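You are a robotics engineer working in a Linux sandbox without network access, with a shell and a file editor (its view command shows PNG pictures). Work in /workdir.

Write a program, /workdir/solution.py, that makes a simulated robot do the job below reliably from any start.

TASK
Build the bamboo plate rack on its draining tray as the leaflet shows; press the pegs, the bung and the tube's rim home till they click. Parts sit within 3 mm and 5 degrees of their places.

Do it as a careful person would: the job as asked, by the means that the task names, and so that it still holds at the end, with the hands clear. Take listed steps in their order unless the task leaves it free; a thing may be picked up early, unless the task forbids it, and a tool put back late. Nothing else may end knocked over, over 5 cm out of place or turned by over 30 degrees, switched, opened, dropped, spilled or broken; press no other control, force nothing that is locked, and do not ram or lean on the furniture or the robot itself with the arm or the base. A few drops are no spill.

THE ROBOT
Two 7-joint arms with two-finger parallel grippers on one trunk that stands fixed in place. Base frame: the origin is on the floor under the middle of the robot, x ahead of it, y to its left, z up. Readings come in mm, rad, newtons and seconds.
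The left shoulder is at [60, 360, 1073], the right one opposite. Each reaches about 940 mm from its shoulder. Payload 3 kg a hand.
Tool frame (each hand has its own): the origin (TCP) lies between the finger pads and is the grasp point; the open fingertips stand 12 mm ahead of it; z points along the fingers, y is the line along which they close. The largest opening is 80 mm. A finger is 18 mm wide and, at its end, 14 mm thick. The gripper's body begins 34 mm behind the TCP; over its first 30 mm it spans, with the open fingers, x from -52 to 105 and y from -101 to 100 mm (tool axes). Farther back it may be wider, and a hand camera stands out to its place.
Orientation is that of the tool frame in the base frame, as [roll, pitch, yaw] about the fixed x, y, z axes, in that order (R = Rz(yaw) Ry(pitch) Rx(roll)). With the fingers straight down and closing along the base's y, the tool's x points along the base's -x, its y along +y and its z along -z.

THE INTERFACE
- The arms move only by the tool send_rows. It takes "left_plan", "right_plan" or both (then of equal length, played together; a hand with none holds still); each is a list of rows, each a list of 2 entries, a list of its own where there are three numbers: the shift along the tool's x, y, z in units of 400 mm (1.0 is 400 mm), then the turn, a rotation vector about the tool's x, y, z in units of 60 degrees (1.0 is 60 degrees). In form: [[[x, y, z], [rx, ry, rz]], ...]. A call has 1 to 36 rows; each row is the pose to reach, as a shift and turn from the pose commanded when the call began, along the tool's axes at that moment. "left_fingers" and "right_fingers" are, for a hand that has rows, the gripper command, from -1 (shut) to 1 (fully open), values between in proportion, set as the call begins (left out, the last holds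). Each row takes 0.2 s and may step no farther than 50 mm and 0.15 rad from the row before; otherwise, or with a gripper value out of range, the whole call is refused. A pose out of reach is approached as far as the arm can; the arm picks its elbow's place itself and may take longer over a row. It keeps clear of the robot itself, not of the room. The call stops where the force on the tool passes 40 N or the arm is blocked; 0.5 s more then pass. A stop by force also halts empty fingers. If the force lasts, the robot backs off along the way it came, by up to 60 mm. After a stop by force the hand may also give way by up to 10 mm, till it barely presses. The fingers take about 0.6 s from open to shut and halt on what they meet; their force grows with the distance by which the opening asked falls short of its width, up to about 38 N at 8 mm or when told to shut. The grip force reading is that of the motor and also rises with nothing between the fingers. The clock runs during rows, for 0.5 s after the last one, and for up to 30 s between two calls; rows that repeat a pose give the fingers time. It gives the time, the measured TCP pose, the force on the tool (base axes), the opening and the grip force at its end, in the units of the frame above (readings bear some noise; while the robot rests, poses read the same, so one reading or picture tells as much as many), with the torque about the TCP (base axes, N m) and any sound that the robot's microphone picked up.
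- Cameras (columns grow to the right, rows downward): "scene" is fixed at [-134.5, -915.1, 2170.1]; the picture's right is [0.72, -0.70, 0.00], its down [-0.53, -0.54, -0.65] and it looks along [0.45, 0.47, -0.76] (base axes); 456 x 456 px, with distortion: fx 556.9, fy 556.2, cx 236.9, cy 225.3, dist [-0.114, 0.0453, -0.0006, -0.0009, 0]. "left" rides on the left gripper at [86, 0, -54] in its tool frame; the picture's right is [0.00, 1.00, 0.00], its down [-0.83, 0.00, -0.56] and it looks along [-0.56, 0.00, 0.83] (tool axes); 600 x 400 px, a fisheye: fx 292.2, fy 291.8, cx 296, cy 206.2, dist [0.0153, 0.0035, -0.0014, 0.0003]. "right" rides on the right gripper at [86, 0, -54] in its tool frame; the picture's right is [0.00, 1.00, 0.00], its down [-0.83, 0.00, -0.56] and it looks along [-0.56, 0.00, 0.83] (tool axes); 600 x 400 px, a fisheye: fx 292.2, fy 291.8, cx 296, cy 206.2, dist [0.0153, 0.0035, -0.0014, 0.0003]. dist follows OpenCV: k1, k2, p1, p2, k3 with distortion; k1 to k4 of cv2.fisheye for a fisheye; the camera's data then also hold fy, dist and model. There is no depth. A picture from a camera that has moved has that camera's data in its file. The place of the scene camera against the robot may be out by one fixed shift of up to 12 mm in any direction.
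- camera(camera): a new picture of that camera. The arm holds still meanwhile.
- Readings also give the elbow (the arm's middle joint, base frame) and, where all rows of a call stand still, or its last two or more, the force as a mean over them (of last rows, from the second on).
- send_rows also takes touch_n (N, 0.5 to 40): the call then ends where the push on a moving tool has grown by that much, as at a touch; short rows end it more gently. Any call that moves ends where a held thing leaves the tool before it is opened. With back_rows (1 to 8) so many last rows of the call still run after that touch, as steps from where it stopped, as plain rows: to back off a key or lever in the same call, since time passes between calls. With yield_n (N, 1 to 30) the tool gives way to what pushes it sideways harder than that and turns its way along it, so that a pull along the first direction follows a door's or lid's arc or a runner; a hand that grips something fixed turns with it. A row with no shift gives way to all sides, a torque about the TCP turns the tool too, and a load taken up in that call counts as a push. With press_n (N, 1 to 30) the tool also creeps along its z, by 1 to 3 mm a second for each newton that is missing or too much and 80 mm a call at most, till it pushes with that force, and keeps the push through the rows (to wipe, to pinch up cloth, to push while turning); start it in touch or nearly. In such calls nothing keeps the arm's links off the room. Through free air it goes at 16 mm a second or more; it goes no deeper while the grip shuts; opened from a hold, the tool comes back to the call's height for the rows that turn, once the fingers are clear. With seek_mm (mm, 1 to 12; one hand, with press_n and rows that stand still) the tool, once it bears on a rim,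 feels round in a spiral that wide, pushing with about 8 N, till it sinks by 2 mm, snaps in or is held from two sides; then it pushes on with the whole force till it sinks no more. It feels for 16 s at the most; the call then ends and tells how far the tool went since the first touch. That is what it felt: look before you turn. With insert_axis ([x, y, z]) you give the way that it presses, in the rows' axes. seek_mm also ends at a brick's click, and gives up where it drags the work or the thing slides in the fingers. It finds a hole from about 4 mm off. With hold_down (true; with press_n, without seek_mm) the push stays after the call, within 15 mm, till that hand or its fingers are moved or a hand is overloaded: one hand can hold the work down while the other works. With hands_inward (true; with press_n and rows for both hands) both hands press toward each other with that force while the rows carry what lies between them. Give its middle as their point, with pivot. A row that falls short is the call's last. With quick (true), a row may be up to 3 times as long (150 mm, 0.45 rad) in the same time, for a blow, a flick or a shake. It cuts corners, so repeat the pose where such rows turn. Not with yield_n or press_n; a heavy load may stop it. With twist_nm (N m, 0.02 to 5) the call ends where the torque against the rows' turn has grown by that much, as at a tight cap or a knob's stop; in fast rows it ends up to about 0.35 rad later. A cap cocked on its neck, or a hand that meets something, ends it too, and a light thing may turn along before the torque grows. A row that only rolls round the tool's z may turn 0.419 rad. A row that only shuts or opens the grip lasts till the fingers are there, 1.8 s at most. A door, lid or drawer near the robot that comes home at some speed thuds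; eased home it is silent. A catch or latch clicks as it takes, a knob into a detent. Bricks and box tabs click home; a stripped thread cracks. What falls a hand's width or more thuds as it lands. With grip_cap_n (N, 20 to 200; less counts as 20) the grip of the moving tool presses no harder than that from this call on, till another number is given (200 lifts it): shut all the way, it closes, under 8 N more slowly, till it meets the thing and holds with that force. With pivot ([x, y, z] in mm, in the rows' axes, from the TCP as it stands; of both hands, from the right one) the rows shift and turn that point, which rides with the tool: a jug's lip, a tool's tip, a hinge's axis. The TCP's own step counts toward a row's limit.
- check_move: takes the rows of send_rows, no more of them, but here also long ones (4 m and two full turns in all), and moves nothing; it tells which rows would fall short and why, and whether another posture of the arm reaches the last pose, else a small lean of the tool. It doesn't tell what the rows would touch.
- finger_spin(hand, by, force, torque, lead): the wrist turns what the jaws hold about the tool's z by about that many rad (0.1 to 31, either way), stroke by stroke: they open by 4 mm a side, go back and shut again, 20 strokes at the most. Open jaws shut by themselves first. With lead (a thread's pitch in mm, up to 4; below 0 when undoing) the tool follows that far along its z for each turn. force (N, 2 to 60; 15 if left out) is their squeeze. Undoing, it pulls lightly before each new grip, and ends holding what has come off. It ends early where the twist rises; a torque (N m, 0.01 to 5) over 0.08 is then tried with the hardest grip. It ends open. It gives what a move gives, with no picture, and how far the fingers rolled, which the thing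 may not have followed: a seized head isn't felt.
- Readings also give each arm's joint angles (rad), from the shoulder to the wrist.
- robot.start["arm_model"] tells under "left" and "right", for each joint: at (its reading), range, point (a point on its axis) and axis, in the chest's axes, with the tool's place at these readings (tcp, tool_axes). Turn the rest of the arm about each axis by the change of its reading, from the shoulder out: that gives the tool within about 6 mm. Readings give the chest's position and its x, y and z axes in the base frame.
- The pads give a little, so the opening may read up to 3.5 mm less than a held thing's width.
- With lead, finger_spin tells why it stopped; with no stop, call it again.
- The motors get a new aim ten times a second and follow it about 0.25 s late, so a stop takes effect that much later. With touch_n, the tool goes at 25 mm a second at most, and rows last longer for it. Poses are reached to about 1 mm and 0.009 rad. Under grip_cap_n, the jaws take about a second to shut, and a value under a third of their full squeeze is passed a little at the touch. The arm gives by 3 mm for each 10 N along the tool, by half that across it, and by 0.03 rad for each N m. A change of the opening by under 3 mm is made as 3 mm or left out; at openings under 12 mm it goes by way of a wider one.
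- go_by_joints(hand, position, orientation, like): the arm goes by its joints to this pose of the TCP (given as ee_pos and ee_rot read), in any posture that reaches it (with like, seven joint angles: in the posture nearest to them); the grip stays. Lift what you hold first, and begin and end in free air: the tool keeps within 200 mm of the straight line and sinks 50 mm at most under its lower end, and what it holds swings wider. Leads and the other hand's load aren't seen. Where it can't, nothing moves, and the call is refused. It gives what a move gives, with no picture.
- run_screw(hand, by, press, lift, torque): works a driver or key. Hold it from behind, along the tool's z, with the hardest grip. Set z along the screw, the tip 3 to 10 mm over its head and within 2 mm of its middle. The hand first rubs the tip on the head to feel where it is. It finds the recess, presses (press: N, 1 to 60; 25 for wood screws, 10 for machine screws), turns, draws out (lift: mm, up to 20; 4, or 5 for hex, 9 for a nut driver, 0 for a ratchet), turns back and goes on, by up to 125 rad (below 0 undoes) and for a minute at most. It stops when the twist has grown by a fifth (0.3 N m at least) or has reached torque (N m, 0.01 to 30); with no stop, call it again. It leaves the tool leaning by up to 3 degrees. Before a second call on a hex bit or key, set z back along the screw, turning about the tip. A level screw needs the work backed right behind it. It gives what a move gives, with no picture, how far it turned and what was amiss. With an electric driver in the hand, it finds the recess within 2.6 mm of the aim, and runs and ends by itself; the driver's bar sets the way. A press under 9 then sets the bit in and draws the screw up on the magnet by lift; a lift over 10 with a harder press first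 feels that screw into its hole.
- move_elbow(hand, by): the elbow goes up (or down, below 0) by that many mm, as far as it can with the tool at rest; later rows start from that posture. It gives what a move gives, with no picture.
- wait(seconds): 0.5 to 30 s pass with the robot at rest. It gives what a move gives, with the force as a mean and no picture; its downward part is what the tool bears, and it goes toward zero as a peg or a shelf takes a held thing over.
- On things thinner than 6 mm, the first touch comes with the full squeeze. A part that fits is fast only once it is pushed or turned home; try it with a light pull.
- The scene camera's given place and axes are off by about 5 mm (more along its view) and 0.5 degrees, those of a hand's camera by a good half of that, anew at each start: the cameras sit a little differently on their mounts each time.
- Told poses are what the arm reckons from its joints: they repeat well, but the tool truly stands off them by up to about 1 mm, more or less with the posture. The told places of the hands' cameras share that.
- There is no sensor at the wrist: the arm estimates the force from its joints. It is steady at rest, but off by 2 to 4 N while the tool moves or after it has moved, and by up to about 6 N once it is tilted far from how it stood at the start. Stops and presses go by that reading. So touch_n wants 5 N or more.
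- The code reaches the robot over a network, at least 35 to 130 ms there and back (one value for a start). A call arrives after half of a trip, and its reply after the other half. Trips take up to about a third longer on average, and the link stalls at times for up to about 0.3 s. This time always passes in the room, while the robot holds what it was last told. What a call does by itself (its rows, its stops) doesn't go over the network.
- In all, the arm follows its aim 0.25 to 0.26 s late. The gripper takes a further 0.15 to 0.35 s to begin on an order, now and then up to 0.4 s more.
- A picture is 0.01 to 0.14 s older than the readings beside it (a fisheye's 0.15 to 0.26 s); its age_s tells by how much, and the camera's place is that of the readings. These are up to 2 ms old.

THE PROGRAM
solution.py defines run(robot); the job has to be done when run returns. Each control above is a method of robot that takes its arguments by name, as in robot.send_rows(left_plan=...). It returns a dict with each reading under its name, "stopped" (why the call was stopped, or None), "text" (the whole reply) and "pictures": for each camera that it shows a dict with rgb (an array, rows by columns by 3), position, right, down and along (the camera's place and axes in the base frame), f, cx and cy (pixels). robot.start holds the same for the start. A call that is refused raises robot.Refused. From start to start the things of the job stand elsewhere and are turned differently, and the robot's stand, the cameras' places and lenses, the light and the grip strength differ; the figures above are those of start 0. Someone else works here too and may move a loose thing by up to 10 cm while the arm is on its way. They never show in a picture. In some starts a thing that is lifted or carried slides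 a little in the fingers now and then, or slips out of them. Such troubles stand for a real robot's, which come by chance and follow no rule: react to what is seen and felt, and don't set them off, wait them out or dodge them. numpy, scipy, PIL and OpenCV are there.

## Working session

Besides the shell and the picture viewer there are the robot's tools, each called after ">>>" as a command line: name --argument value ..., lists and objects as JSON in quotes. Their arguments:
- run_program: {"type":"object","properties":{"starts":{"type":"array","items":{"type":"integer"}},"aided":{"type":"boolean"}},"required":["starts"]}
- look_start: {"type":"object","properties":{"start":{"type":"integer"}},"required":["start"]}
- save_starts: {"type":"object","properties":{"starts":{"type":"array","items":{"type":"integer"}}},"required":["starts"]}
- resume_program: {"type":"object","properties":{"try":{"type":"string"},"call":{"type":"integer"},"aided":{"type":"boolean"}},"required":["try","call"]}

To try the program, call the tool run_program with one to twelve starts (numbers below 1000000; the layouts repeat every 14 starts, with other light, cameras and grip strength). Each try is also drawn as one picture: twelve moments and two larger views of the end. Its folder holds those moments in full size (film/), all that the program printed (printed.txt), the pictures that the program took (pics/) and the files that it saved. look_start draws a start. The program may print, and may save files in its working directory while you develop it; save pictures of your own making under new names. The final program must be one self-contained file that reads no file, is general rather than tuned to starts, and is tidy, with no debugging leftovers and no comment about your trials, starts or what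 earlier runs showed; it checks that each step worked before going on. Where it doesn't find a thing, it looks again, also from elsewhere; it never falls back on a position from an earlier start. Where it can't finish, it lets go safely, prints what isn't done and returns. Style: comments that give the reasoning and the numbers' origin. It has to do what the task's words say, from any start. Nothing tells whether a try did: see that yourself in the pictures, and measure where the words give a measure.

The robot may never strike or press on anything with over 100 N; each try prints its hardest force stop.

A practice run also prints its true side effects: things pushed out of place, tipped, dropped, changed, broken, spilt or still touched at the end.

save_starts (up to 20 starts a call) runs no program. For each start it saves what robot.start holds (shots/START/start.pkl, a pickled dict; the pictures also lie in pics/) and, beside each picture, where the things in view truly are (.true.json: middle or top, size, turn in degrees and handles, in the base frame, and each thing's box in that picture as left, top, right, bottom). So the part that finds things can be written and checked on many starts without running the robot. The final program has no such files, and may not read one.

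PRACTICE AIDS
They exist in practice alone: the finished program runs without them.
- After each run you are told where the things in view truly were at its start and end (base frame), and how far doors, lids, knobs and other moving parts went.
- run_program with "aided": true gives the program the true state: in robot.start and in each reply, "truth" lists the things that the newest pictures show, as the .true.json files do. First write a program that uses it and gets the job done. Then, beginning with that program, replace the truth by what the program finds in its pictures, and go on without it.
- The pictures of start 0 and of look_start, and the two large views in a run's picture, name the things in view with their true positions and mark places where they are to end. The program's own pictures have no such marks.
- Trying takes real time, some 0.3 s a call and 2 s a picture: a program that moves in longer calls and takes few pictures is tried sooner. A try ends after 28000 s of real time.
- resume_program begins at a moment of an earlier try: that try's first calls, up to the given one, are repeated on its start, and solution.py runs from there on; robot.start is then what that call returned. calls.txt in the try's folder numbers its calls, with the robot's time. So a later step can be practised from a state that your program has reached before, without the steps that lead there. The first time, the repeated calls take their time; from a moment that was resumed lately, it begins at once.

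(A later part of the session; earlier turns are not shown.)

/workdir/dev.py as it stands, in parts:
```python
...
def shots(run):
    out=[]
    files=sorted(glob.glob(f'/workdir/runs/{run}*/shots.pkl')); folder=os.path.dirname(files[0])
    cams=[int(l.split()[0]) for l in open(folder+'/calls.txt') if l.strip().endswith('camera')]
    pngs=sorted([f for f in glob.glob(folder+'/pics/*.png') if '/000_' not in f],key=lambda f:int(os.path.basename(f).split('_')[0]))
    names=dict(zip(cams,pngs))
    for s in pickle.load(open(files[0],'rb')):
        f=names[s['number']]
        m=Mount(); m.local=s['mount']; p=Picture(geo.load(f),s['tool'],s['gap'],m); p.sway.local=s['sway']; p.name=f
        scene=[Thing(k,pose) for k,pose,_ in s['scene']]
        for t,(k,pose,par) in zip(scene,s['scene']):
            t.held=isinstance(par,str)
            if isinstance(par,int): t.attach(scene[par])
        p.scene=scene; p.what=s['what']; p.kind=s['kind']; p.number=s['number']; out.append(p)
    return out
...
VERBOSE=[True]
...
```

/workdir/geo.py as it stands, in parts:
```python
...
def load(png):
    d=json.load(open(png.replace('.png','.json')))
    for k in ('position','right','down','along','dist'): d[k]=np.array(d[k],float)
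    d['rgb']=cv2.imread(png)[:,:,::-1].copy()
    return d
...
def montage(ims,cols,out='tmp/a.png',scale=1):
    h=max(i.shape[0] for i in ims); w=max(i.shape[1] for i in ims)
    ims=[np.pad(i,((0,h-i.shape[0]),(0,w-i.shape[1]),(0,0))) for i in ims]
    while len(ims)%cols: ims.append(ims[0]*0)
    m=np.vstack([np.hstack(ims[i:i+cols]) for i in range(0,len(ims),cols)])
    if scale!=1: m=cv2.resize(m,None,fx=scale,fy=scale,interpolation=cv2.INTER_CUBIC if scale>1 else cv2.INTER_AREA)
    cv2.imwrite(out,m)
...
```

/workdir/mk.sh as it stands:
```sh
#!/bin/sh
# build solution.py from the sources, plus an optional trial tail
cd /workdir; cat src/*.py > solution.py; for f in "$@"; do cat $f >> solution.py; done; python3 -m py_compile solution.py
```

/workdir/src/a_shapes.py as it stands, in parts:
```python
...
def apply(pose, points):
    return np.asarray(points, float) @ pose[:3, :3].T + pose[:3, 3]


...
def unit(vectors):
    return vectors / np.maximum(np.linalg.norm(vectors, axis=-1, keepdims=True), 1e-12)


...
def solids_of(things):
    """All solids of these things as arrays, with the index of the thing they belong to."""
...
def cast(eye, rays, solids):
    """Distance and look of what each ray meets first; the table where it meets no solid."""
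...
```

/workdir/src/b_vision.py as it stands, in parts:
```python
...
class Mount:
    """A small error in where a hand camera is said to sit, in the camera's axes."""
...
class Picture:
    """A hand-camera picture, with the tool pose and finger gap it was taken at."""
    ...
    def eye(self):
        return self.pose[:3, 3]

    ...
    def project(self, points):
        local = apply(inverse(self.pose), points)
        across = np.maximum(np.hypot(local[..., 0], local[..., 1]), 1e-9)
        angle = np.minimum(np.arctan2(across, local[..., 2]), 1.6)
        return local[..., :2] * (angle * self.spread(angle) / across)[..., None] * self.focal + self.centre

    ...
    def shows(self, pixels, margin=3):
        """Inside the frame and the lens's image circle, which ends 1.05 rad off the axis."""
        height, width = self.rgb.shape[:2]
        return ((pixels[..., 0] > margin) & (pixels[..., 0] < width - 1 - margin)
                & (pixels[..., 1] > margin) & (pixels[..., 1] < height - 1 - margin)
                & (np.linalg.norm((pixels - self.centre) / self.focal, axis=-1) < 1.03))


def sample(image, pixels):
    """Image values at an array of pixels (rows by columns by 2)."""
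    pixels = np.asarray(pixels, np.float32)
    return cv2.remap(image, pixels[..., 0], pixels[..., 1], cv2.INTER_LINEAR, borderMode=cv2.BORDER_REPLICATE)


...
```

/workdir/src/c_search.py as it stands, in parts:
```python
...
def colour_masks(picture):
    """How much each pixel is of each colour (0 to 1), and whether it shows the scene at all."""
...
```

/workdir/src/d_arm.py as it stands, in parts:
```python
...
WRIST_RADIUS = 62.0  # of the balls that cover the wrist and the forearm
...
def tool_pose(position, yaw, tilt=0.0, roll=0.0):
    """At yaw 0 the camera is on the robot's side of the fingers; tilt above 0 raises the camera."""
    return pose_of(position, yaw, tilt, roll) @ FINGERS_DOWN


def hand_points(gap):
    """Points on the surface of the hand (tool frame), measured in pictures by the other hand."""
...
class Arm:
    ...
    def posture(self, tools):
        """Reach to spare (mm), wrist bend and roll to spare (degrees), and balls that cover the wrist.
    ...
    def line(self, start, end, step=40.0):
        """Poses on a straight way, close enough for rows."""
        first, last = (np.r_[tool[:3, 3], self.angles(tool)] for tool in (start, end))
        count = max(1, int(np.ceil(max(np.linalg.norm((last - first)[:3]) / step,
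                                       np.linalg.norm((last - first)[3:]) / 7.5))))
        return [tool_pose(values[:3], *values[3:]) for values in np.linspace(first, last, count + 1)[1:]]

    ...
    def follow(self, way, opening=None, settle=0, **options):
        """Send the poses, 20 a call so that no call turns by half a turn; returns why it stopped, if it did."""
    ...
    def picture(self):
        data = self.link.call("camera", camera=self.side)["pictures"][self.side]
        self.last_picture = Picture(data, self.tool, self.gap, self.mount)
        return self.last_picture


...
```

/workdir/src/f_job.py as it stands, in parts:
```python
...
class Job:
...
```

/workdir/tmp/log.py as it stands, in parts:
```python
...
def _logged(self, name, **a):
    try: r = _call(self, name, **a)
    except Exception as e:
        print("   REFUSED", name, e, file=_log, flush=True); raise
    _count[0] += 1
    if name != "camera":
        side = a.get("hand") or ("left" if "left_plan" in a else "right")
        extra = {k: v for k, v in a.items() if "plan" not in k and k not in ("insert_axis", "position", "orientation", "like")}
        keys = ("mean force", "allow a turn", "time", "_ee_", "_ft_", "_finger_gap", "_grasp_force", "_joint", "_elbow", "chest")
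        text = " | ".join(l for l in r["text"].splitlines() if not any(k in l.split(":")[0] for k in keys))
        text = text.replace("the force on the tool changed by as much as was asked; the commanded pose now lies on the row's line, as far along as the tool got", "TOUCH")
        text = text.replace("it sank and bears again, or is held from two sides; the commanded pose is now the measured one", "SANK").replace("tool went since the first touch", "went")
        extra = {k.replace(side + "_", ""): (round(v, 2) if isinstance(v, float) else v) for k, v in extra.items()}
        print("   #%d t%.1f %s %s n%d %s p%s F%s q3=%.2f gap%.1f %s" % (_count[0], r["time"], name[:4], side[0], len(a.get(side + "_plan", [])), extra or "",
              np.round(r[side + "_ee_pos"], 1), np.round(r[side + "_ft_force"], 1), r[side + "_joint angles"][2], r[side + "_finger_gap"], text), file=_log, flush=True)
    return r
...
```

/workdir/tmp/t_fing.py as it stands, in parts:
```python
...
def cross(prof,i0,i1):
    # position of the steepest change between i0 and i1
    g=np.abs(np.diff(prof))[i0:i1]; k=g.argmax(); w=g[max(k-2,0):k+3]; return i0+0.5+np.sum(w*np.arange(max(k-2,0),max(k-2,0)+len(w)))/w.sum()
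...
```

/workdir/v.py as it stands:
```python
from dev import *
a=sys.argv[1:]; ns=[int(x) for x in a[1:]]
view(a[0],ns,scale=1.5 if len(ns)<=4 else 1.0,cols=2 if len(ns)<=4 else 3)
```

```bash
cd /workdir && cat > tmp/t_gone.py <<'EOF'
from dev import *
VERBOSE[0]=False
def green_share(picture, thing, scene):
    points = thing.middle + 0.75 * (thing.points[::5] - thing.middle)
    pixels = picture.project(points)
    pixels = pixels[picture.shows(pixels)]
    if len(pixels) < 10: return None
    rays = picture.rays(pixels)
    own = cast(picture.eye, rays, solids_of([thing]))[0]
    rest = cast(picture.eye, rays, solids_of([picture.hand] + [o for o in scene if o is not thing]))[0]
    pixels = pixels[own < rest]
    if len(pixels) < 0.2 * len(points): return None
    return sample(colour_masks(picture)["green"].astype(np.float32), [pixels]).mean()
for run in sys.argv[1:]:
  for folder in sorted(glob.glob(f'/workdir/runs/{run}*/shots.pkl')):
    name=folder.split('/')[-2]; out={}
    seen=set()
    for p in shots(name):
        if p.number in seen: continue
        seen.add(p.number)
        for i,t in enumerate(p.scene):
            if t.parent is None and not t.held and t.kind in('tube','holder','rail','foot','sieve','rim','bung') and np.linalg.norm(t.middle-p.eye)<330:
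                g=green_share(p,t,p.scene)
                if g is not None: out.setdefault(t.kind,[]).append((p.number,g))
    print(name,' '.join('%s n%d %s'%(k,len(v),['%d:%.2f'%x for x in v if x[1]>0.25][:6]) for k,v in out.items()).replace("'",""),flush=True)
EOF
time ./py tmp/t_gone.py 030_start19 029 028
```

```text
030_start19 holder n15 [] bung n1 [] sieve n9 [38:1.00, 41:1.00] rail n9 [] foot n4 [] tube n6 [154:0.67, 172:0.73, 190:0.84, 228:1.00, 244:1.00] rim n3 []
029_start1 foot n25 [86:1.00, 88:1.00, 90:1.00, 92:1.00] tube n8 [] bung n1 [] holder n27 [] sieve n10 [] rail n37 [188:0.67, 190:0.63, 192:0.68, 194:0.66, 206:0.71, 208:0.64] rim n7 []
029_start13 foot n16 [] bung n11 [31:1.00, 35:1.00, 37:1.00, 39:1.00, 41:1.00] rim n7 [] rail n10 [] holder n20 [] tube n11 [] sieve n4 []
028_start10 holder n26 [] bung n1 [] rail n7 [] foot n2 [] rim n12 [] sieve n6 [] tube n11 [353:1.00, 356:1.00, 358:0.94, 360:1.00, 362:0.68]
028_start11 holder n44 [] foot n9 [] tube n8 [] bung n1 [] sieve n11 [] rim n8 [] rail n4 []
028_start4 foot n11 [] bung n2 [] tube n27 [] rail n7 [] holder n16 [] sieve n3 [] rim n3 []
028_start7 foot n6 [] bung n1 [] sieve n5 [] holder n25 [] rail n7 [] tube n6 [] rim n10 []
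real	0m16.493s
user	0m14.764s
sys	0m1.527s
```

```bash
cd /workdir && ./lg 030_start19 170 | sed -n '1,200p' | grep -n "plan\|refit\|TROUBLE" | head -24; ./py v.py 030_start19 38 154; time ./py tmp/t_gone.py 027 026 025 024 023 2>&1 | cut -c1-260
```

```text
13:plan bung left 0.00 [-120.01 0. -0. ] [-126.94 0. 0. ] [0. 0. 21.5] [635.41 -72.33 753. ] [0. -0. 1.] True
15:refit bung True ([-1.63 1.26 -0. ] [-0. -0. -0.]) pic33
26:refit tray True ([-0.11 -1.87 0. ] [-0. 0. -0.06]) pic38
39:plan foot left 0.36 [1.44 -0. 0. ] [-6.92 -0. 6. ] [0. 0. 20.] [716.29 175.49 755.5 ] [0. -0. 1.] True
41:refit foot True ([-0.68 1.48 -0. ] [-0. 0. -0.]) pic52
46:refit tray True ([-0.24 1.89 0. ] [0. -0. 0.29]) pic57
53:refit tray True ([0.09 0.27 0. ] [0. 0. 0.02]) pic63
55:plan foot left 0.01 [19.32 -0. -0. ] [-6.62 -0. -0. ] [0. 0. 20.] [695.56 -14.71 755.5 ] [0. -0. 1.] True
57:refit foot True ([0.11 1.61 -0. ] [-0. -0. -0.15]) pic65
62:refit tray True ([0.69 -0.92 -0. ] [-0. -0. 0.05]) pic71
75:refit tray True ([-0.68 0.11 -0. ] [-0. -0. 0.01]) pic83
77:plan rail left 0.00 [-112.12 0. -0. ] [-96.58 -0. 0. ] [0. 0. 18.] [743.52 75.96 764.51] [-0. -0. 1.] True
79:refit rail True ([1.29 -0.28 -0. ] [0. -0. -0.06]) pic86
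84:refit tray True ([1.13 0.81 -0. ] [-0. -0. -0.11]) pic92
91:refit tray True ([0.44 -0.22 0. ] [0. -0. -0.13]) pic98
93:plan rail left 2.26 [99.4 39.74 -7.81] [-96.72 40. 0. ] [-75. 0. 20.98] [668.88 83.5 764.51] [-0. -0. 1.] True
95:refit rail True ([-0.59 -1.49 0. ] [0. 0. 0.01]) pic101
100:refit tray True ([-0.44 -0.01 -0. ] [0. -0. 0.13]) pic107
107:refit tray True ([0.47 -0.04 -0. ] [-0. -0. -0.04]) pic113
109:plan peg left 0.12 [-200.7 27. -0. ] [-171.82 27. 0.01] [0. 0. 64.78] [752.53 145.55 803.24] [-0. -0. 1.] True
111:refit holder True ([-2.8 -0.32 -0. ] [-0. -0. 0.09]) pic116
122:refit tray True ([0.33 0.25 0. ] [-0. -0. -0.15]) pic122
134:plan peg left 0.00 [23.08 0. -0.01] [23.08 0. -0.01] [0. 0. 62.] [736.02 2.18 803.26] [-0. -0. 1.] True
136:refit tray True ([-0.62 -0.71 0. ] [0. 0. 0.18]) pic135
027_start0 foot n6 [] bung n2 [] holder n32 [] rail n13 [141:0.92, 143:0.89, 145:0.86, 147:0.81] rim n6 [] tube n21 [] sieve n20 [390:0.49, 392:0.51, 394:0.56, 396:0.47]
027_start10 holder n39 [] bung n1 [] rail n6 [] foot n2 [] rim n11 [] sieve n33 [] tube n11 []
027_start11 holder n14 [] foot n42 [] tube n1 [] bung n14 [] sieve n1 [] rail n12 []
027_start5 holder n30 [] bung n1 [] sieve n8 [] rail n33 [101:0.48, 103:0.55, 105:0.59, 107:0.59] foot n4 [] tube n14 [] rim n12 [234:0.27]
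027_start6 holder n34 [] bung n2 [] rim n6 [] sieve n7 [] rail n5 [] foot n6 [] tube n7 []
027_start7 foot n6 [] bung n1 [] sieve n5 [] holder n26 [] rail n26 [] tube n4 [] rim n8 []
026_start2 foot n10 [] tube n9 [] holder n24 [] bung n1 [] rim n12 [433:0.28] sieve n32 [51:0.42, 122:0.70, 128:0.71, 340:0.27, 343:0.41, 363:0.42] rail n8 []
026_start9 bung n1 [] rail n17 [108:0.96, 110:0.94, 112:0.95, 114:0.96] foot n6 [] holder n15 [] tube n5 [] sieve n32 [91:0.75, 97:0.77, 157:0.27, 160:0.29, 176:0.36, 179:0.28] rim n10 []
025_start2 foot n8 [] tube n4 [] bung n1 [] rim n3 [31:0.28] sieve n10 [51:0.43, 148:0.71, 168:0.71, 188:0.70, 194:0.69] holder n21 [] rail n9 []
024_start10 holder n7 [] bung n1 [] rim n4 [] rail n7 [] foot n2 [] sieve n1 [] tube n1 []
024_start11 holder n35 [] foot n8 [] tube n8 [] bung n1 [] sieve n7 [] rim n11 [] rail n4 []
024_start5 holder n2 [] bung n1 [] sieve n3 [39:0.96, 47:0.86] rail n24 [] foot n23 [73:0.50]
024_start6 holder n3 [] bung n2 [] rim n1 [] sieve n1 [] foot n5 [] rail n4 [] tube n1 []
024_start7 foot n7 [] bung n1 [] sieve n3 [37:0.48, 45:0.33] holder n1 [] rail n5 []
024_start9 bung n1 [] rim n3 [] rail n20 [] foot n8 [] holder n7 [] tube n4 [] sieve n8 [107:0.75, 113:0.84]
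023_start0 foot n5 [] bung n2 [] holder n23 [] rail n8 [] tube n15 [] rim n5 [] sieve n6 []
023_start2 foot n5 [] tube n9 [] bung n1 [] rim n7 [31:0.29, 37:0.29, 267:0.33] sieve n15 [37:0.29, 48:0.41, 96:0.78, 101:0.70, 244:0.41] rail n6 [] holder n21 []
023_start4 foot n9 [] bung n2 [] tube n19 [] holder n15 [] rail n7 [] sieve n2 [] rim n4 []
023_start5 
023_start6 
023_start7 foot n7 [] bung n1 [] sieve n3 [37:0.47, 45:0.31] holder n1 [] rail n2 []
real	0m38.161s
user	0m34.678s
sys	0m2.471s
```

View /workdir/tmp/a.png

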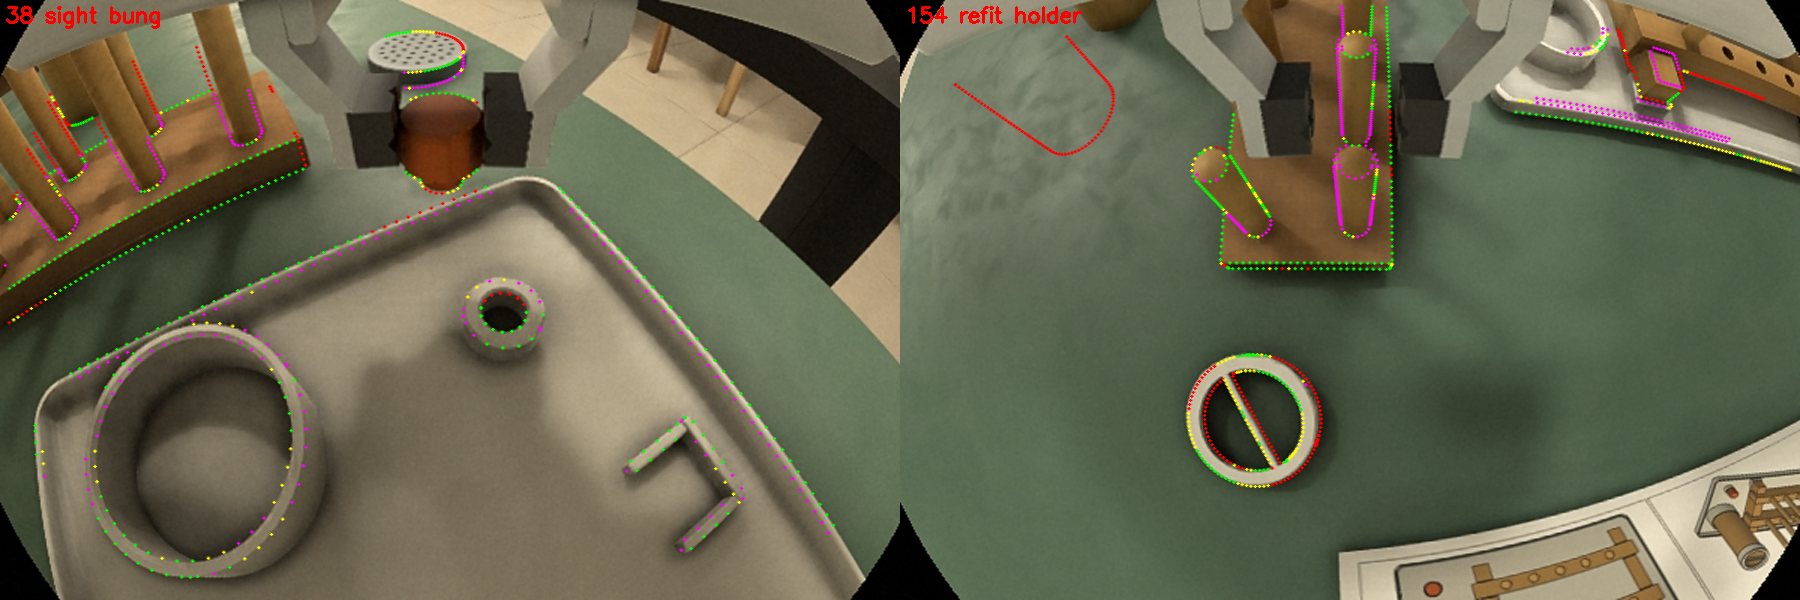

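```bash
cd /workdir && for d in runs/0[12]*; do if [ -f $d/log.txt ] && ! grep -q "^DROP\|^seed" $d/log.txt; then n=$(grep -c "^gripped" $d/log.txt); s=$(grep "^SLIPPED" $d/log.txt | awk '{print $2}' | tr '\n' ' '); [ $n -gt 3 ] && echo "$(basename $d) grips=$n $s"; fi; done | column -c 200
```

```text
bash: column: command not found
```

```bash
cd /workdir && ./py v.py 030_start14 425 && cp tmp/a.png tmp/b.png && ./py v.py 030_start17 654 && python3 -c "
import cv2,numpy as np
a=cv2.imread('tmp/a.png');b=cv2.imread('tmp/b.png');cv2.imwrite('tmp/a.png',np.hstack([b[:,:900],a[:,:900]]))"; ./lg 030_start14 220 | sed -n '/GAVE UP/,$p' | grep -v "round\|fits\|trace" | head -24
```

```text
TROUBLE GAVE UP no hand can take the peg
plan sieve right 7.32 [8.04 -30. 0. ] [60. -30. 0.] [0. 0. 16.5] [700. -560. 744.5] [0. 0. 1.] False
 #480 t994.5 send r n20 {'fingers': 0.7} p[662.1 -385.4 936.1] F[0.5 1.5 0.5] q3=-0.59 gap67.8 right hand out of reach, approached as far as the arm can: row 5 (row 5: joint 5, 6 at its end (1 is at the shoulder); short 
TROUBLE the arm fell short of its way
 #481 t995.3 send r n5 p[661.9 -385.5 938. ] F[0.4 1.6 0.6] q3=-0.59 gap67.8 right hand out of reach, approached as far as the arm can: row 1 (row 1: joint 5, 6 at its end (1 is at the shoulder); short by 16.0 mm and 0.0
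 #482 t996.0 send r n4 p[660.1 -404.7 947.8] F[-0.3 0.8 1.2] q3=-0.59 gap67.8 right hand out of reach, approached as far as the arm can: row 1 (row 1: joint 5, 6 at its end (1 is at the shoulder); short by 10.0 mm and 0.
found sieve ((sieve True)) [923.94 -423.12 744.5 ] [-0. 0. 1.] pic492
plan sieve right 9.33 [15.89 -30. 0. ] [30. -30. 0.] [0. 0. 16.5] [700. -560. 744.5] [0. 0. 1.] False
refit sieve True ([-3.32 -0.26 -0. ] [-0. 0. -0.]) pic495
 #497 t1029.2 send r n9 {'touch_n': 10} p[921.4 -423.5 772.9] F[1.3 2.3 1.1] q3=0.21 gap67.8 row 9: TOUCH
TROUBLE something is in the way of the fingers
found sieve ((sieve True)) [923.79 -423.42 744.5 ] [-0. -0. 1.] pic507
TROUBLE no hand can take the sieve
found sieve ((sieve True)) [923.98 -423.47 744.5 ] [-0. -0. 1.] pic516
TROUBLE no hand can take the sieve
found sieve ((sieve True)) [923.9 -423.33 744.5 ] [-0. -0. 1.] pic525
TROUBLE no hand can take the sieve
found sieve ((sieve True)) [923.83 -423.29 744.5 ] [-0. -0. 1.] pic534
TROUBLE no hand can take the sieve
found sieve ((sieve True)) [923.78 -423.36 744.5 ] [-0. -0. 1.] pic543
plan sieve right 10.39 [16.03 -30. 0. ] [30. -30. 0.] [0. 0. 16.5] [700. -560. 744.5] [0. 0. 1.] False
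refit sieve True ([-3.17 -0.39 -0. ] [-0. 0. -0.]) pic546
 #548 t1111.0 send r n9 {'touch_n': 10} p[921.2 -424.4 772. ] F[0.1 1.9 0.3] q3=0.29 gap67.8 row 8: TOUCH
TROUBLE something is in the way of the fingers
```

View /workdir/tmp/a.png

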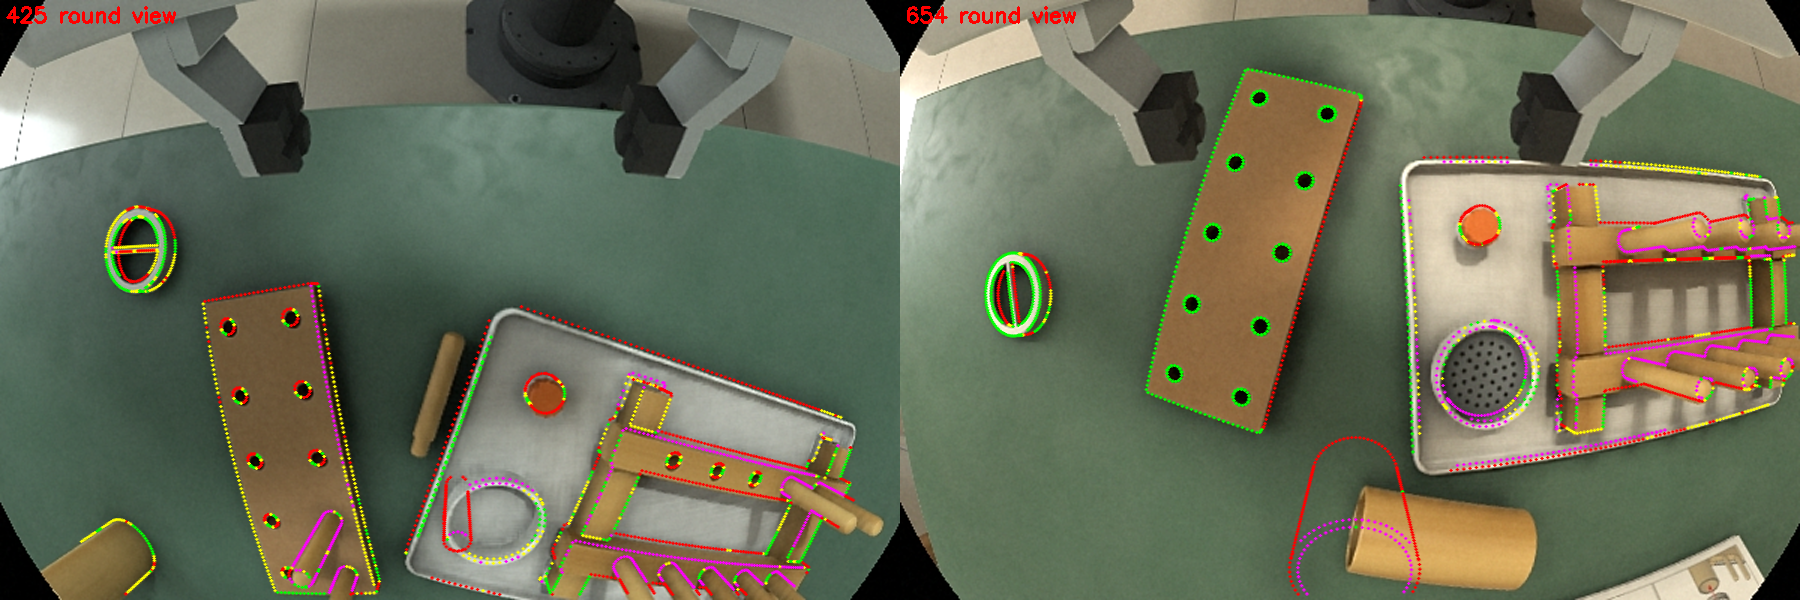

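```bash
cd /workdir && for d in runs/0[012]*; do if [ -f $d/log.txt ] && ! grep -q "^DROP\|^seed" $d/log.txt; then n=$(grep -c "^gripped" $d/log.txt); s=$(grep "^SLIPPED" $d/log.txt | awk '{print $2}' | tr '\n' ' '); [ $n -gt 3 ] && echo -n "$(basename $d | sed 's/_start/s/') g$n $s; "; fi; done
```

```text
012s0 g4 ; 013s0 g4 ; 014s0 g5 ; 014s1 g17 ; 014s2 g6 ; 018s1 g5 ; 021s1 g4 ; 022s3 g20 ; 023s0 g19 tube ; 023s2 g18 ; 023s4 g20 ; 024s10 g10 ; 024s11 g16 ; 024s6 g4 foot ; 024s9 g13 foot foot rail ; 025s2 g8 ; 026s2 g19 foot ; 026s9 g19 rail ; 027s0 g23 rail sieve sieve ; 027s10 g18 ; 027s11 g6 ; 027s5 g24 rail ; 027s6 g23 ; 027s7 g22 ; 028s10 g19 ; 028s11 g19 ; 028s4 g22 ; 028s7 g20 ; 029s1 g26 foot rail rail ; 029s13 g20 ; 
```

```bash
cd /workdir && grep -A8 "plan sieve right 9.33" runs/030_start14/log.txt | cut -c1-260; ./py v.py 030_start14 495 505; ./st 023_start0 | cut -c1-900 | tail -c 400; ./st 027_start0 | tail -c 700
```

```text
plan sieve right 9.33 [ 15.89 -30.     0.  ] [ 30. -30.   0.] [ 0.   0.  16.5] [ 700.  -560.   744.5] [0. 0. 1.] False
   #493 t1023.1 send r n20 {'fingers': 0.7} p[ 881.2 -445.1  891. ] F[0.  1.3 0.3] q3=0.33 gap67.8 
   #494 t1025.9 send r n11 {'fingers': 0.7} p[ 924.  -422.9  801.8] F[0.8 1.6 0.9] q3=0.23 gap67.8 
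   fits sieve ((0.75 46.45) (0.84 47.54))
refit sieve True ([-3.32 -0.26 -0.  ] [-0.  0. -0.]) pic495
   #496 t1026.9 send r n2  p[ 920.6 -423.4  788.7] F[-0.2  1.3  1. ] q3=0.23 gap67.8 
   #497 t1029.2 send r n9 {'touch_n': 10} p[ 921.4 -423.5  772.9] F[1.3 2.3 1.1] q3=0.21 gap67.8 stopped in row 9 (right hand): TOUCH
TROUBLE something is in the way of the fingers
   #498 t1030.5 send r n4  p[ 919.7 -424.1  816.4] F[-0.1  2.7 -0.6] q3=0.23 gap67.8 
foL (1.5 124.79)) | foL (2.5 125.73)) | raL>rest | raR (0.6 198.22)) | raL (0.6 229.57)) | peR ~10.19 (0.5 14.30)) | peR ~0.68 !15 (1.6 15.88)) | peR !15 (1.1 17.75)) | peR !15 (0.9 18.80)) | peR !15 (0.7 26.65)) | peR ~1.40 !15 (0.8 25.71)) | peR !15 (1.0 17.93)) | peR !15 (1.4 14.57)) | peR ~4.52 !15 (0.6 24.85)) | peR !15 (0.4 32.50)) | peR !15 (0.5 33.04)) | siR ~-1.37 (0.7 0.00)) | tuR | tuR
8.47] [0.02 0.15 0.99] pic116} | raR 2.0 (0.6 0.99) | raL <the rail slipped out of the fingers> {[752.73 205.52 754.51] [ 0. -0. 1.] pic147} | raL 5.8 5.7 0.2 (1.1 0.83) | peR 11.6 4.8 !15 | peR 12.0 4.5 !15 | peR 12.1 6.2 !15 | peR 11.8 5.8 !15 | peR 11.8 4.8 !15 | peR 12.0 10.2 11.3 4.9 !15 | peR 11.7 5.0 !15 | peR 11.8 5.2 !15 | peR 11.9 10.4 4.5 !15 | peR 11.7 6.4 !15 | siR <the sieve slipped out of the fingers> {[ 922.83 -426.23 744.5 ] [-0. 0. 1.] pic372} <no hand can take the sieve> {[ 922.73 -425.93 744.5 ] [-0. -0. 1.] pic381} | siR <the sieve slipped out of the fingers> {[ 879.44 -416.64 744.5 ] [-0. -0. 1.] pic396} | siR SLID-15.01 0.8 poke-0.10 | tuR 0.8 (1.2 0.54) | riR 1.2 !15
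```

View /workdir/tmp/a.png

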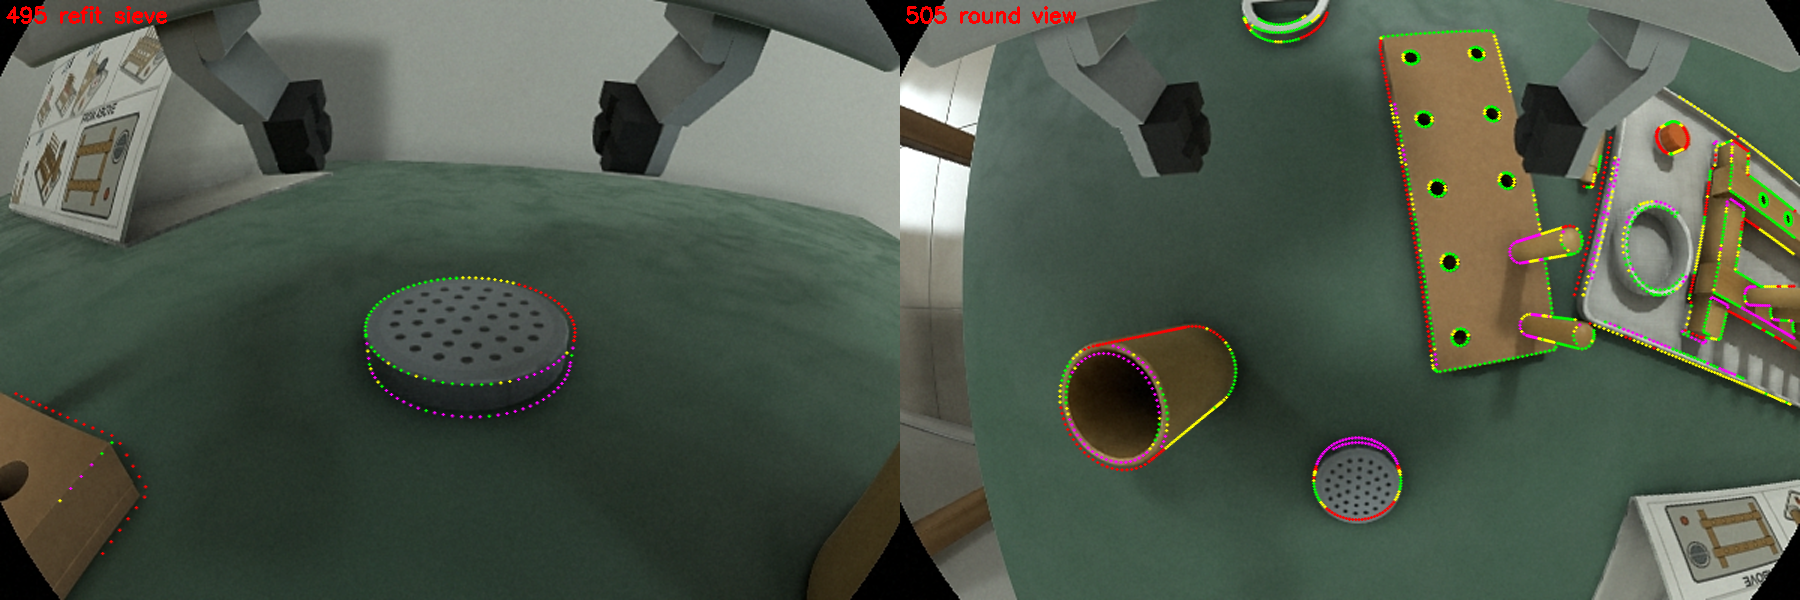

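```bash
cd /workdir && grep -l "hand_points" tmp/*.py old/*.py 2>/dev/null | head; ls tmp | tr '\n' ' '; ls runs | tr '\n' ' '
```

```text
a.png b.png corpus.py d1.txt d2.txt drop.py exp1.py exp2.py exp3.py log.py m1.png m2.png resume.py soft.py survey.py t1.py t2.py t3.py t4.py t5.py t6.py t7.py t8.py t9.py t_dry.py t_fing.py t_gone.py t_held.py t_lean.py t_plan2.py t_survey.py 002_start1 003_start1 004_start1 006_start1 007_start1 008_start12 008_start4 008_start8 009_start0 010_start0 011_start0 012_start0 013_start0 014_start0 014_start1 014_start2 015_start1 016_start1 017_start1 018_start1 019_start0 020_start0 021_start1 022_start0 022_start2 022_start3 022_start4 023_start0 023_start2 023_start4 023_start5 023_start6 023_start7 024_start10 024_start11 024_start5 024_start6 024_start7 024_start9 025_start2 026_start2 026_start9 027_start0 027_start10 027_start11 027_start5 027_start6 027_start7 028_start10 028_start11 028_start4 028_start7 029_start1 029_start13 030_start14 030_start16 030_start17 030_start19 
```

```bash
cd /workdir && head -40 tmp/exp1.py; echo ------; head -40 tmp/exp2.py; echo -----; head -30 tmp/t_fing.py; ls runs/002_start1/pics runs/003_start1/pics runs/004_start1/pics | grep png | tr '\n' ' '; grep -l "" runs/00[2-7]*/calls.txt; cat tmp/resume.py
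```

```text
def run(robot):
    link=Link(robot); a=Arm(link,'right')
    f=open('out.txt','w')
    def P(*w): print(*w,file=f,flush=True)
    np.set_printoptions(precision=2,suppress=True,linewidth=200)
    a.set_fingers(40); a.move(raised(a.tool,60)); a.move(tool_pose((760,-100,850),170,27)); 
    cmd=a.tool; rng=np.random.default_rng(0)
    def step(tw,n=1):
        nonlocal cmd
        rows=[[list(tw[:3]/400*k/n),list(tw[3:]/(np.pi/3)*k/n)] for k in list(range(1,n+1))+[n]]
        link.call('send_rows',right_plan=rows); cmd=cmd@from_twist(tw)
        e=miss_of(a.tool,cmd); return np.r_[e[0],e[1]]
    for d,r in ((3,1.3),(6,2.5),(1.5,0.7),(3,0),(0,1.3)):
        P('step',d,r)
        for k in range(5):
            tw=np.r_[unit(rng.normal(size=3))*d,unit(rng.normal(size=3))*np.radians(r)]
            P(step(tw),step(-tw))
    P('descent')
    dn=-a.tool[2,:3]
    for k in range(4):
        P(step(np.r_[dn*8,0,0,0],8),step(np.r_[-dn*8,0,0,0],4))
------


def _run(robot):
    job = restore(robot, "014_start1", 107)
    GRIPS["peg"] = GRIPS["peg"]._replace(opening=21)
    rails = [t for t in job.scene if t.kind == "rail"]
    rails.sort(key=lambda r: -r.local[1, 3])
    def peg_near(x, y): return min([t for t in job.scene if t.kind == "peg"], key=lambda t: np.hypot(t.pose[0, 3] - x, t.pose[1, 3] - y))
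    def do(xy, rail, i):
        part = peg_near(*xy)
        local = inverse(rail.local) @ pose_of((RAIL_X + HOLE_XS[i], rail.local[1, 3], 0)); 
        seat = Thing("peg", rail.pose @ pose_of((36 * round(local[0, 3] / 36), 0, RAIL_HEIGHT - TENON)), parent=rail)
        note("=== peg from", xy, "to", seat.pose[:3, 3])
        for _ in range(3):
            plan, goal = plan_move(job.arms, part, seat, job.scene, job.table)
            note("plan", plan.cost)
            if job.take(part, plan): break
        job.put(plan.arm, part, seat)
    do((681, -355), rails[0], 0)
    do((812, -366), rails[0], 3)
    do((860, -326), rails[1], 0)
    do((728, -315), rails[1], 3)
-----
from dev import *
def cross(prof,i0,i1):
    # position of the steepest change between i0 and i1
    g=np.abs(np.diff(prof))[i0:i1]; k=g.argmax(); w=g[max(k-2,0):k+3]; return i0+0.5+np.sum(w*np.arange(max(k-2,0),max(k-2,0)+len(w)))/w.sum()
for run in sys.argv[1:]:
    print(run)
    for p in shots(run):
        if p.what=='held':
            t=[t for t in p.scene if t.held][0]
            gap=[s for s in pickle.load(open(glob.glob(f'/workdir/runs/{run}/shots.pkl')[0],'rb')) if s['number']==p.number][0]['gap']
            ys=np.arange(-60,60,0.1)
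            pts=np.c_[np.full(len(ys),9.0),ys,np.full(len(ys),6.0)]
            prof=np.mean([sample(p.rgb,p.project(apply(p.tool,pts+(0,0,dz)))[None])[0].mean(axis=1) for dz in (-2,0,2)],axis=0)
            out=[]
            for s in (-1,1):
                c=int((s*(gap/2+8)+60)*10); out.append(-60+cross(prof,c-35,c+35)/10)
            loc=inverse(p.tool)@t.pose; ax=loc[:3,:3]@AXES[t.kind]; o=apply(loc,t.shape.middle); q=o-ax*(o@ax)
            print(p.number,p.name.split('_')[-1][0],t.kind,'gap %.1f pads centre %.2f width-gap %.2f | fit y %.2f'%(gap,np.mean(out),out[1]-out[0]-gap,q[1]))
000_left.png 000_right.png 000_scene.png 000_left.png 000_right.png 000_scene.png 006_right.png 008_right.png 010_right.png 013_right.png 015_right.png 017_right.png 019_right.png 022_right.png 024_right.png 026_right.png 030_right.png 032_right.png 036_right.png 039_left.png 042_left.png 000_left.png 000_right.png 000_scene.png 004_left.png 006_left.png 008_left.png 011_left.png 013_left.png 018_left.png 020_left.png 024_right.png 026_right.png 030_right.png 032_right.png 034_right.png runs/003_start1/calls.txt
runs/004_start1/calls.txt
runs/006_start1/calls.txt
runs/007_start1/calls.txt


def restore(robot, folder, number):
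    """development only: the job's state as it was at a logged picture"""
    start = pickle.load(open("/workdir/shots/0/start.pkl", "rb"))
    robot.start.setdefault("arm_model", start["arm_model"])
    job = Job(robot)
    shots = [s for s in pickle.load(open(f"/workdir/runs/{folder}/shots.pkl", "rb")) if s["number"] <= number]
    arms = {arm.side: arm for arm in job.arms}
    last = shots[-1]
    job.scene = [Thing(k, pose) for k, pose, _ in last["scene"]]
    for t, (k, pose, par) in zip(job.scene, last["scene"]):
        if par is not None: t.attach(arms[par] if isinstance(par, str) else job.scene[par])
    job.tray = job.scene[0]
    if "mounts" in last:
        for arm in job.arms: arm.mount.local = last["mounts"][arm.side]
        job.columns = {job.scene[i]: c for i, c in last["columns"].items()}; job.table = last["table"]; job.working = arms.get(last["working"])
    else:
        arm = min(job.arms, key=lambda a: np.linalg.norm(a.tool - last["tool"])); arm.mount.local = last["mount"]; job.working = arm
        job.table = np.float32([[520, -600], [1000, -600], [1000, 600], [520, 600]])[:, None]
    _count[0] = number
    return job
```

```bash
cd /workdir && cat > tmp/exp4.py <<'EOF'

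def _run(robot):
    job = Job(robot); left, right = job.arms; out = []
    def to(arm, tool, opening=None): print(arm.follow(arm.line(arm.aim, tool), opening, settle=2))
    to(right, tool_pose((660, -330, 950), 0)); to(left, tool_pose((660, 200, 1020), -60, -20)); to(left, tool_pose((660, 60, 1000), -90, -45))
    to(right, tool_pose((660, -200, 900), 0), 40)
    for yaw, tilt in ((0, 0), (90, 0), (180, 0), (180, 40), (90, 40)):
        to(right, tool_pose((660 + 2 * tilt, -200, 900), yaw, tilt))
        p = left.picture(); out.append((p, right.tool, right.gap, right.posture(right.tool)[3]))
    pickle.dump([(p.rgb.astype(np.uint8), p.project(apply(t, hand_points(g))), p.told, p.focal, p.centre, p.lens, t, g, b) for p, t, g, b in out], open("hand.pkl", "wb"))
EOF
./mk.sh tmp/log.py tmp/exp4.py
```

```text
(no output)
```

>>> run_program --starts '[1]'

```text
start 1: the program ran to its end; ended at 24 s after 14 calls; force stops 0; side effects: none; picture: runs/031_start1/film.png
truly, at the start (base frame, mm): draining tray middle [749.0, -100.0, 751.0], turned -88.0 degrees; rack foot middle [597.0, 28.0, 752.0], turned -105.0 degrees; rack rail middle [793.0, 184.0, 751.0], turned -8.0 degrees; rack foot middle [735.0, 126.0, 752.0], turned 2.0 degrees; rack rail middle [888.0, 377.0, 751.0], turned -147.0 degrees; drain sieve middle [562.0, -290.0, 744.0], turned -8.0 degrees; chopstick tube middle [705.0, -525.0, 792.0], turned -17.0 degrees; rack peg middle [684.0, -311.0, 784.0], turned -95.0 degrees; rack peg middle [728.0, -315.0, 784.0], turned -95.0 degrees; rack peg middle [772.0, -318.0, 784.0], turned -95.0 degrees; rack peg middle [816.0, -322.0, 784.0], turned -95.0 degrees; rack peg middle [860.0, -326.0, 784.0], turned -95.0 degrees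; rack peg middle [681.0, -355.0, 784.0], turned -95.0 degrees; rack peg middle [725.0, -359.0, 784.0], turned -95.0 degrees; rack peg middle [769.0, -362.0, 784.0], turned -95.0 degrees; rack peg middle [812.0, -366.0, 784.0], turned -95.0 degrees
truly, at the end (base frame, mm): draining tray middle [749.0, -100.0, 751.0], turned -88.0 degrees; rack foot middle [597.0, 28.0, 752.0], turned -105.0 degrees; rack rail middle [793.0, 184.0, 751.0], turned -8.0 degrees; rack foot middle [735.0, 126.0, 752.0], turned 2.0 degrees; drain sieve middle [562.0, -290.0, 744.0], turned -8.0 degrees; chopstick tube middle [705.0, -525.0, 792.0], turned -17.0 degrees; rack peg middle [684.0, -311.0, 784.0], turned -95.0 degrees; rack peg middle [728.0, -315.0, 784.0], turned -95.0 degrees; rack peg middle [772.0, -318.0, 784.0], turned -95.0 degrees; rack peg middle [816.0, -322.0, 784.0], turned -95.0 degrees; rack peg middle [860.0, -326.0, 784.0], turned -95.0 degrees; rack peg middle [681.0, -355.0, 784.0], turned -95.0 degrees; rack peg middle [725.0, -359.0, 784.0], turned -95.0 degrees; rack peg middle [769.0, -362.0, 784.0], turned -95.0 degrees; rack peg middle [812.0, -366.0, 784.0], turned -95.0 degrees; rack peg middle [856.0, -369.0, 784.0], turned -95.0 degrees
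None
None
None
None
None
None
None
None
None
```

```bash
cd /workdir && cat > tmp/t_hand.py <<'EOF'
from dev import *
ims=[]
for rgb,px,told,f,c,lens,t,g,b in pickle.load(open('runs/031_start1/hand.pkl','rb')):
    p=Picture(dict(rgb=rgb,f=f[0],fy=f[1],cx=c[0],cy=c[1],dist=lens,right=told[:3,0],down=told[:3,1],along=told[:3,2],position=told[:3,3]),np.eye(4),80,Mount())
    im=cv2.resize(rgb[:,:,::-1],None,fx=1.5,fy=1.5,interpolation=cv2.INTER_CUBIC)
    for q in p.project(apply(t,hand_points(g))): cv2.circle(im,(int(q[0]*1.5),int(q[1]*1.5)),1,(0,0,255),-1)
    for ball in b:
        d=unit(ball-p.eye); u=unit(np.cross(d,[1,0,0])); v=np.cross(d,u)
        a=np.linspace(0,6.3,60); ring=ball+WRIST_RADIUS*(np.cos(a)[:,None]*u+np.sin(a)[:,None]*v)
        for q in p.project(ring): cv2.circle(im,(int(q[0]*1.5),int(q[1]*1.5)),1,(0,255,0),-1)
    ims.append(np.ascontiguousarray(im[::-1,::-1][:,150:750]))
montage(ims,3)
EOF
./py tmp/t_hand.py
```

```text
(no output)
```

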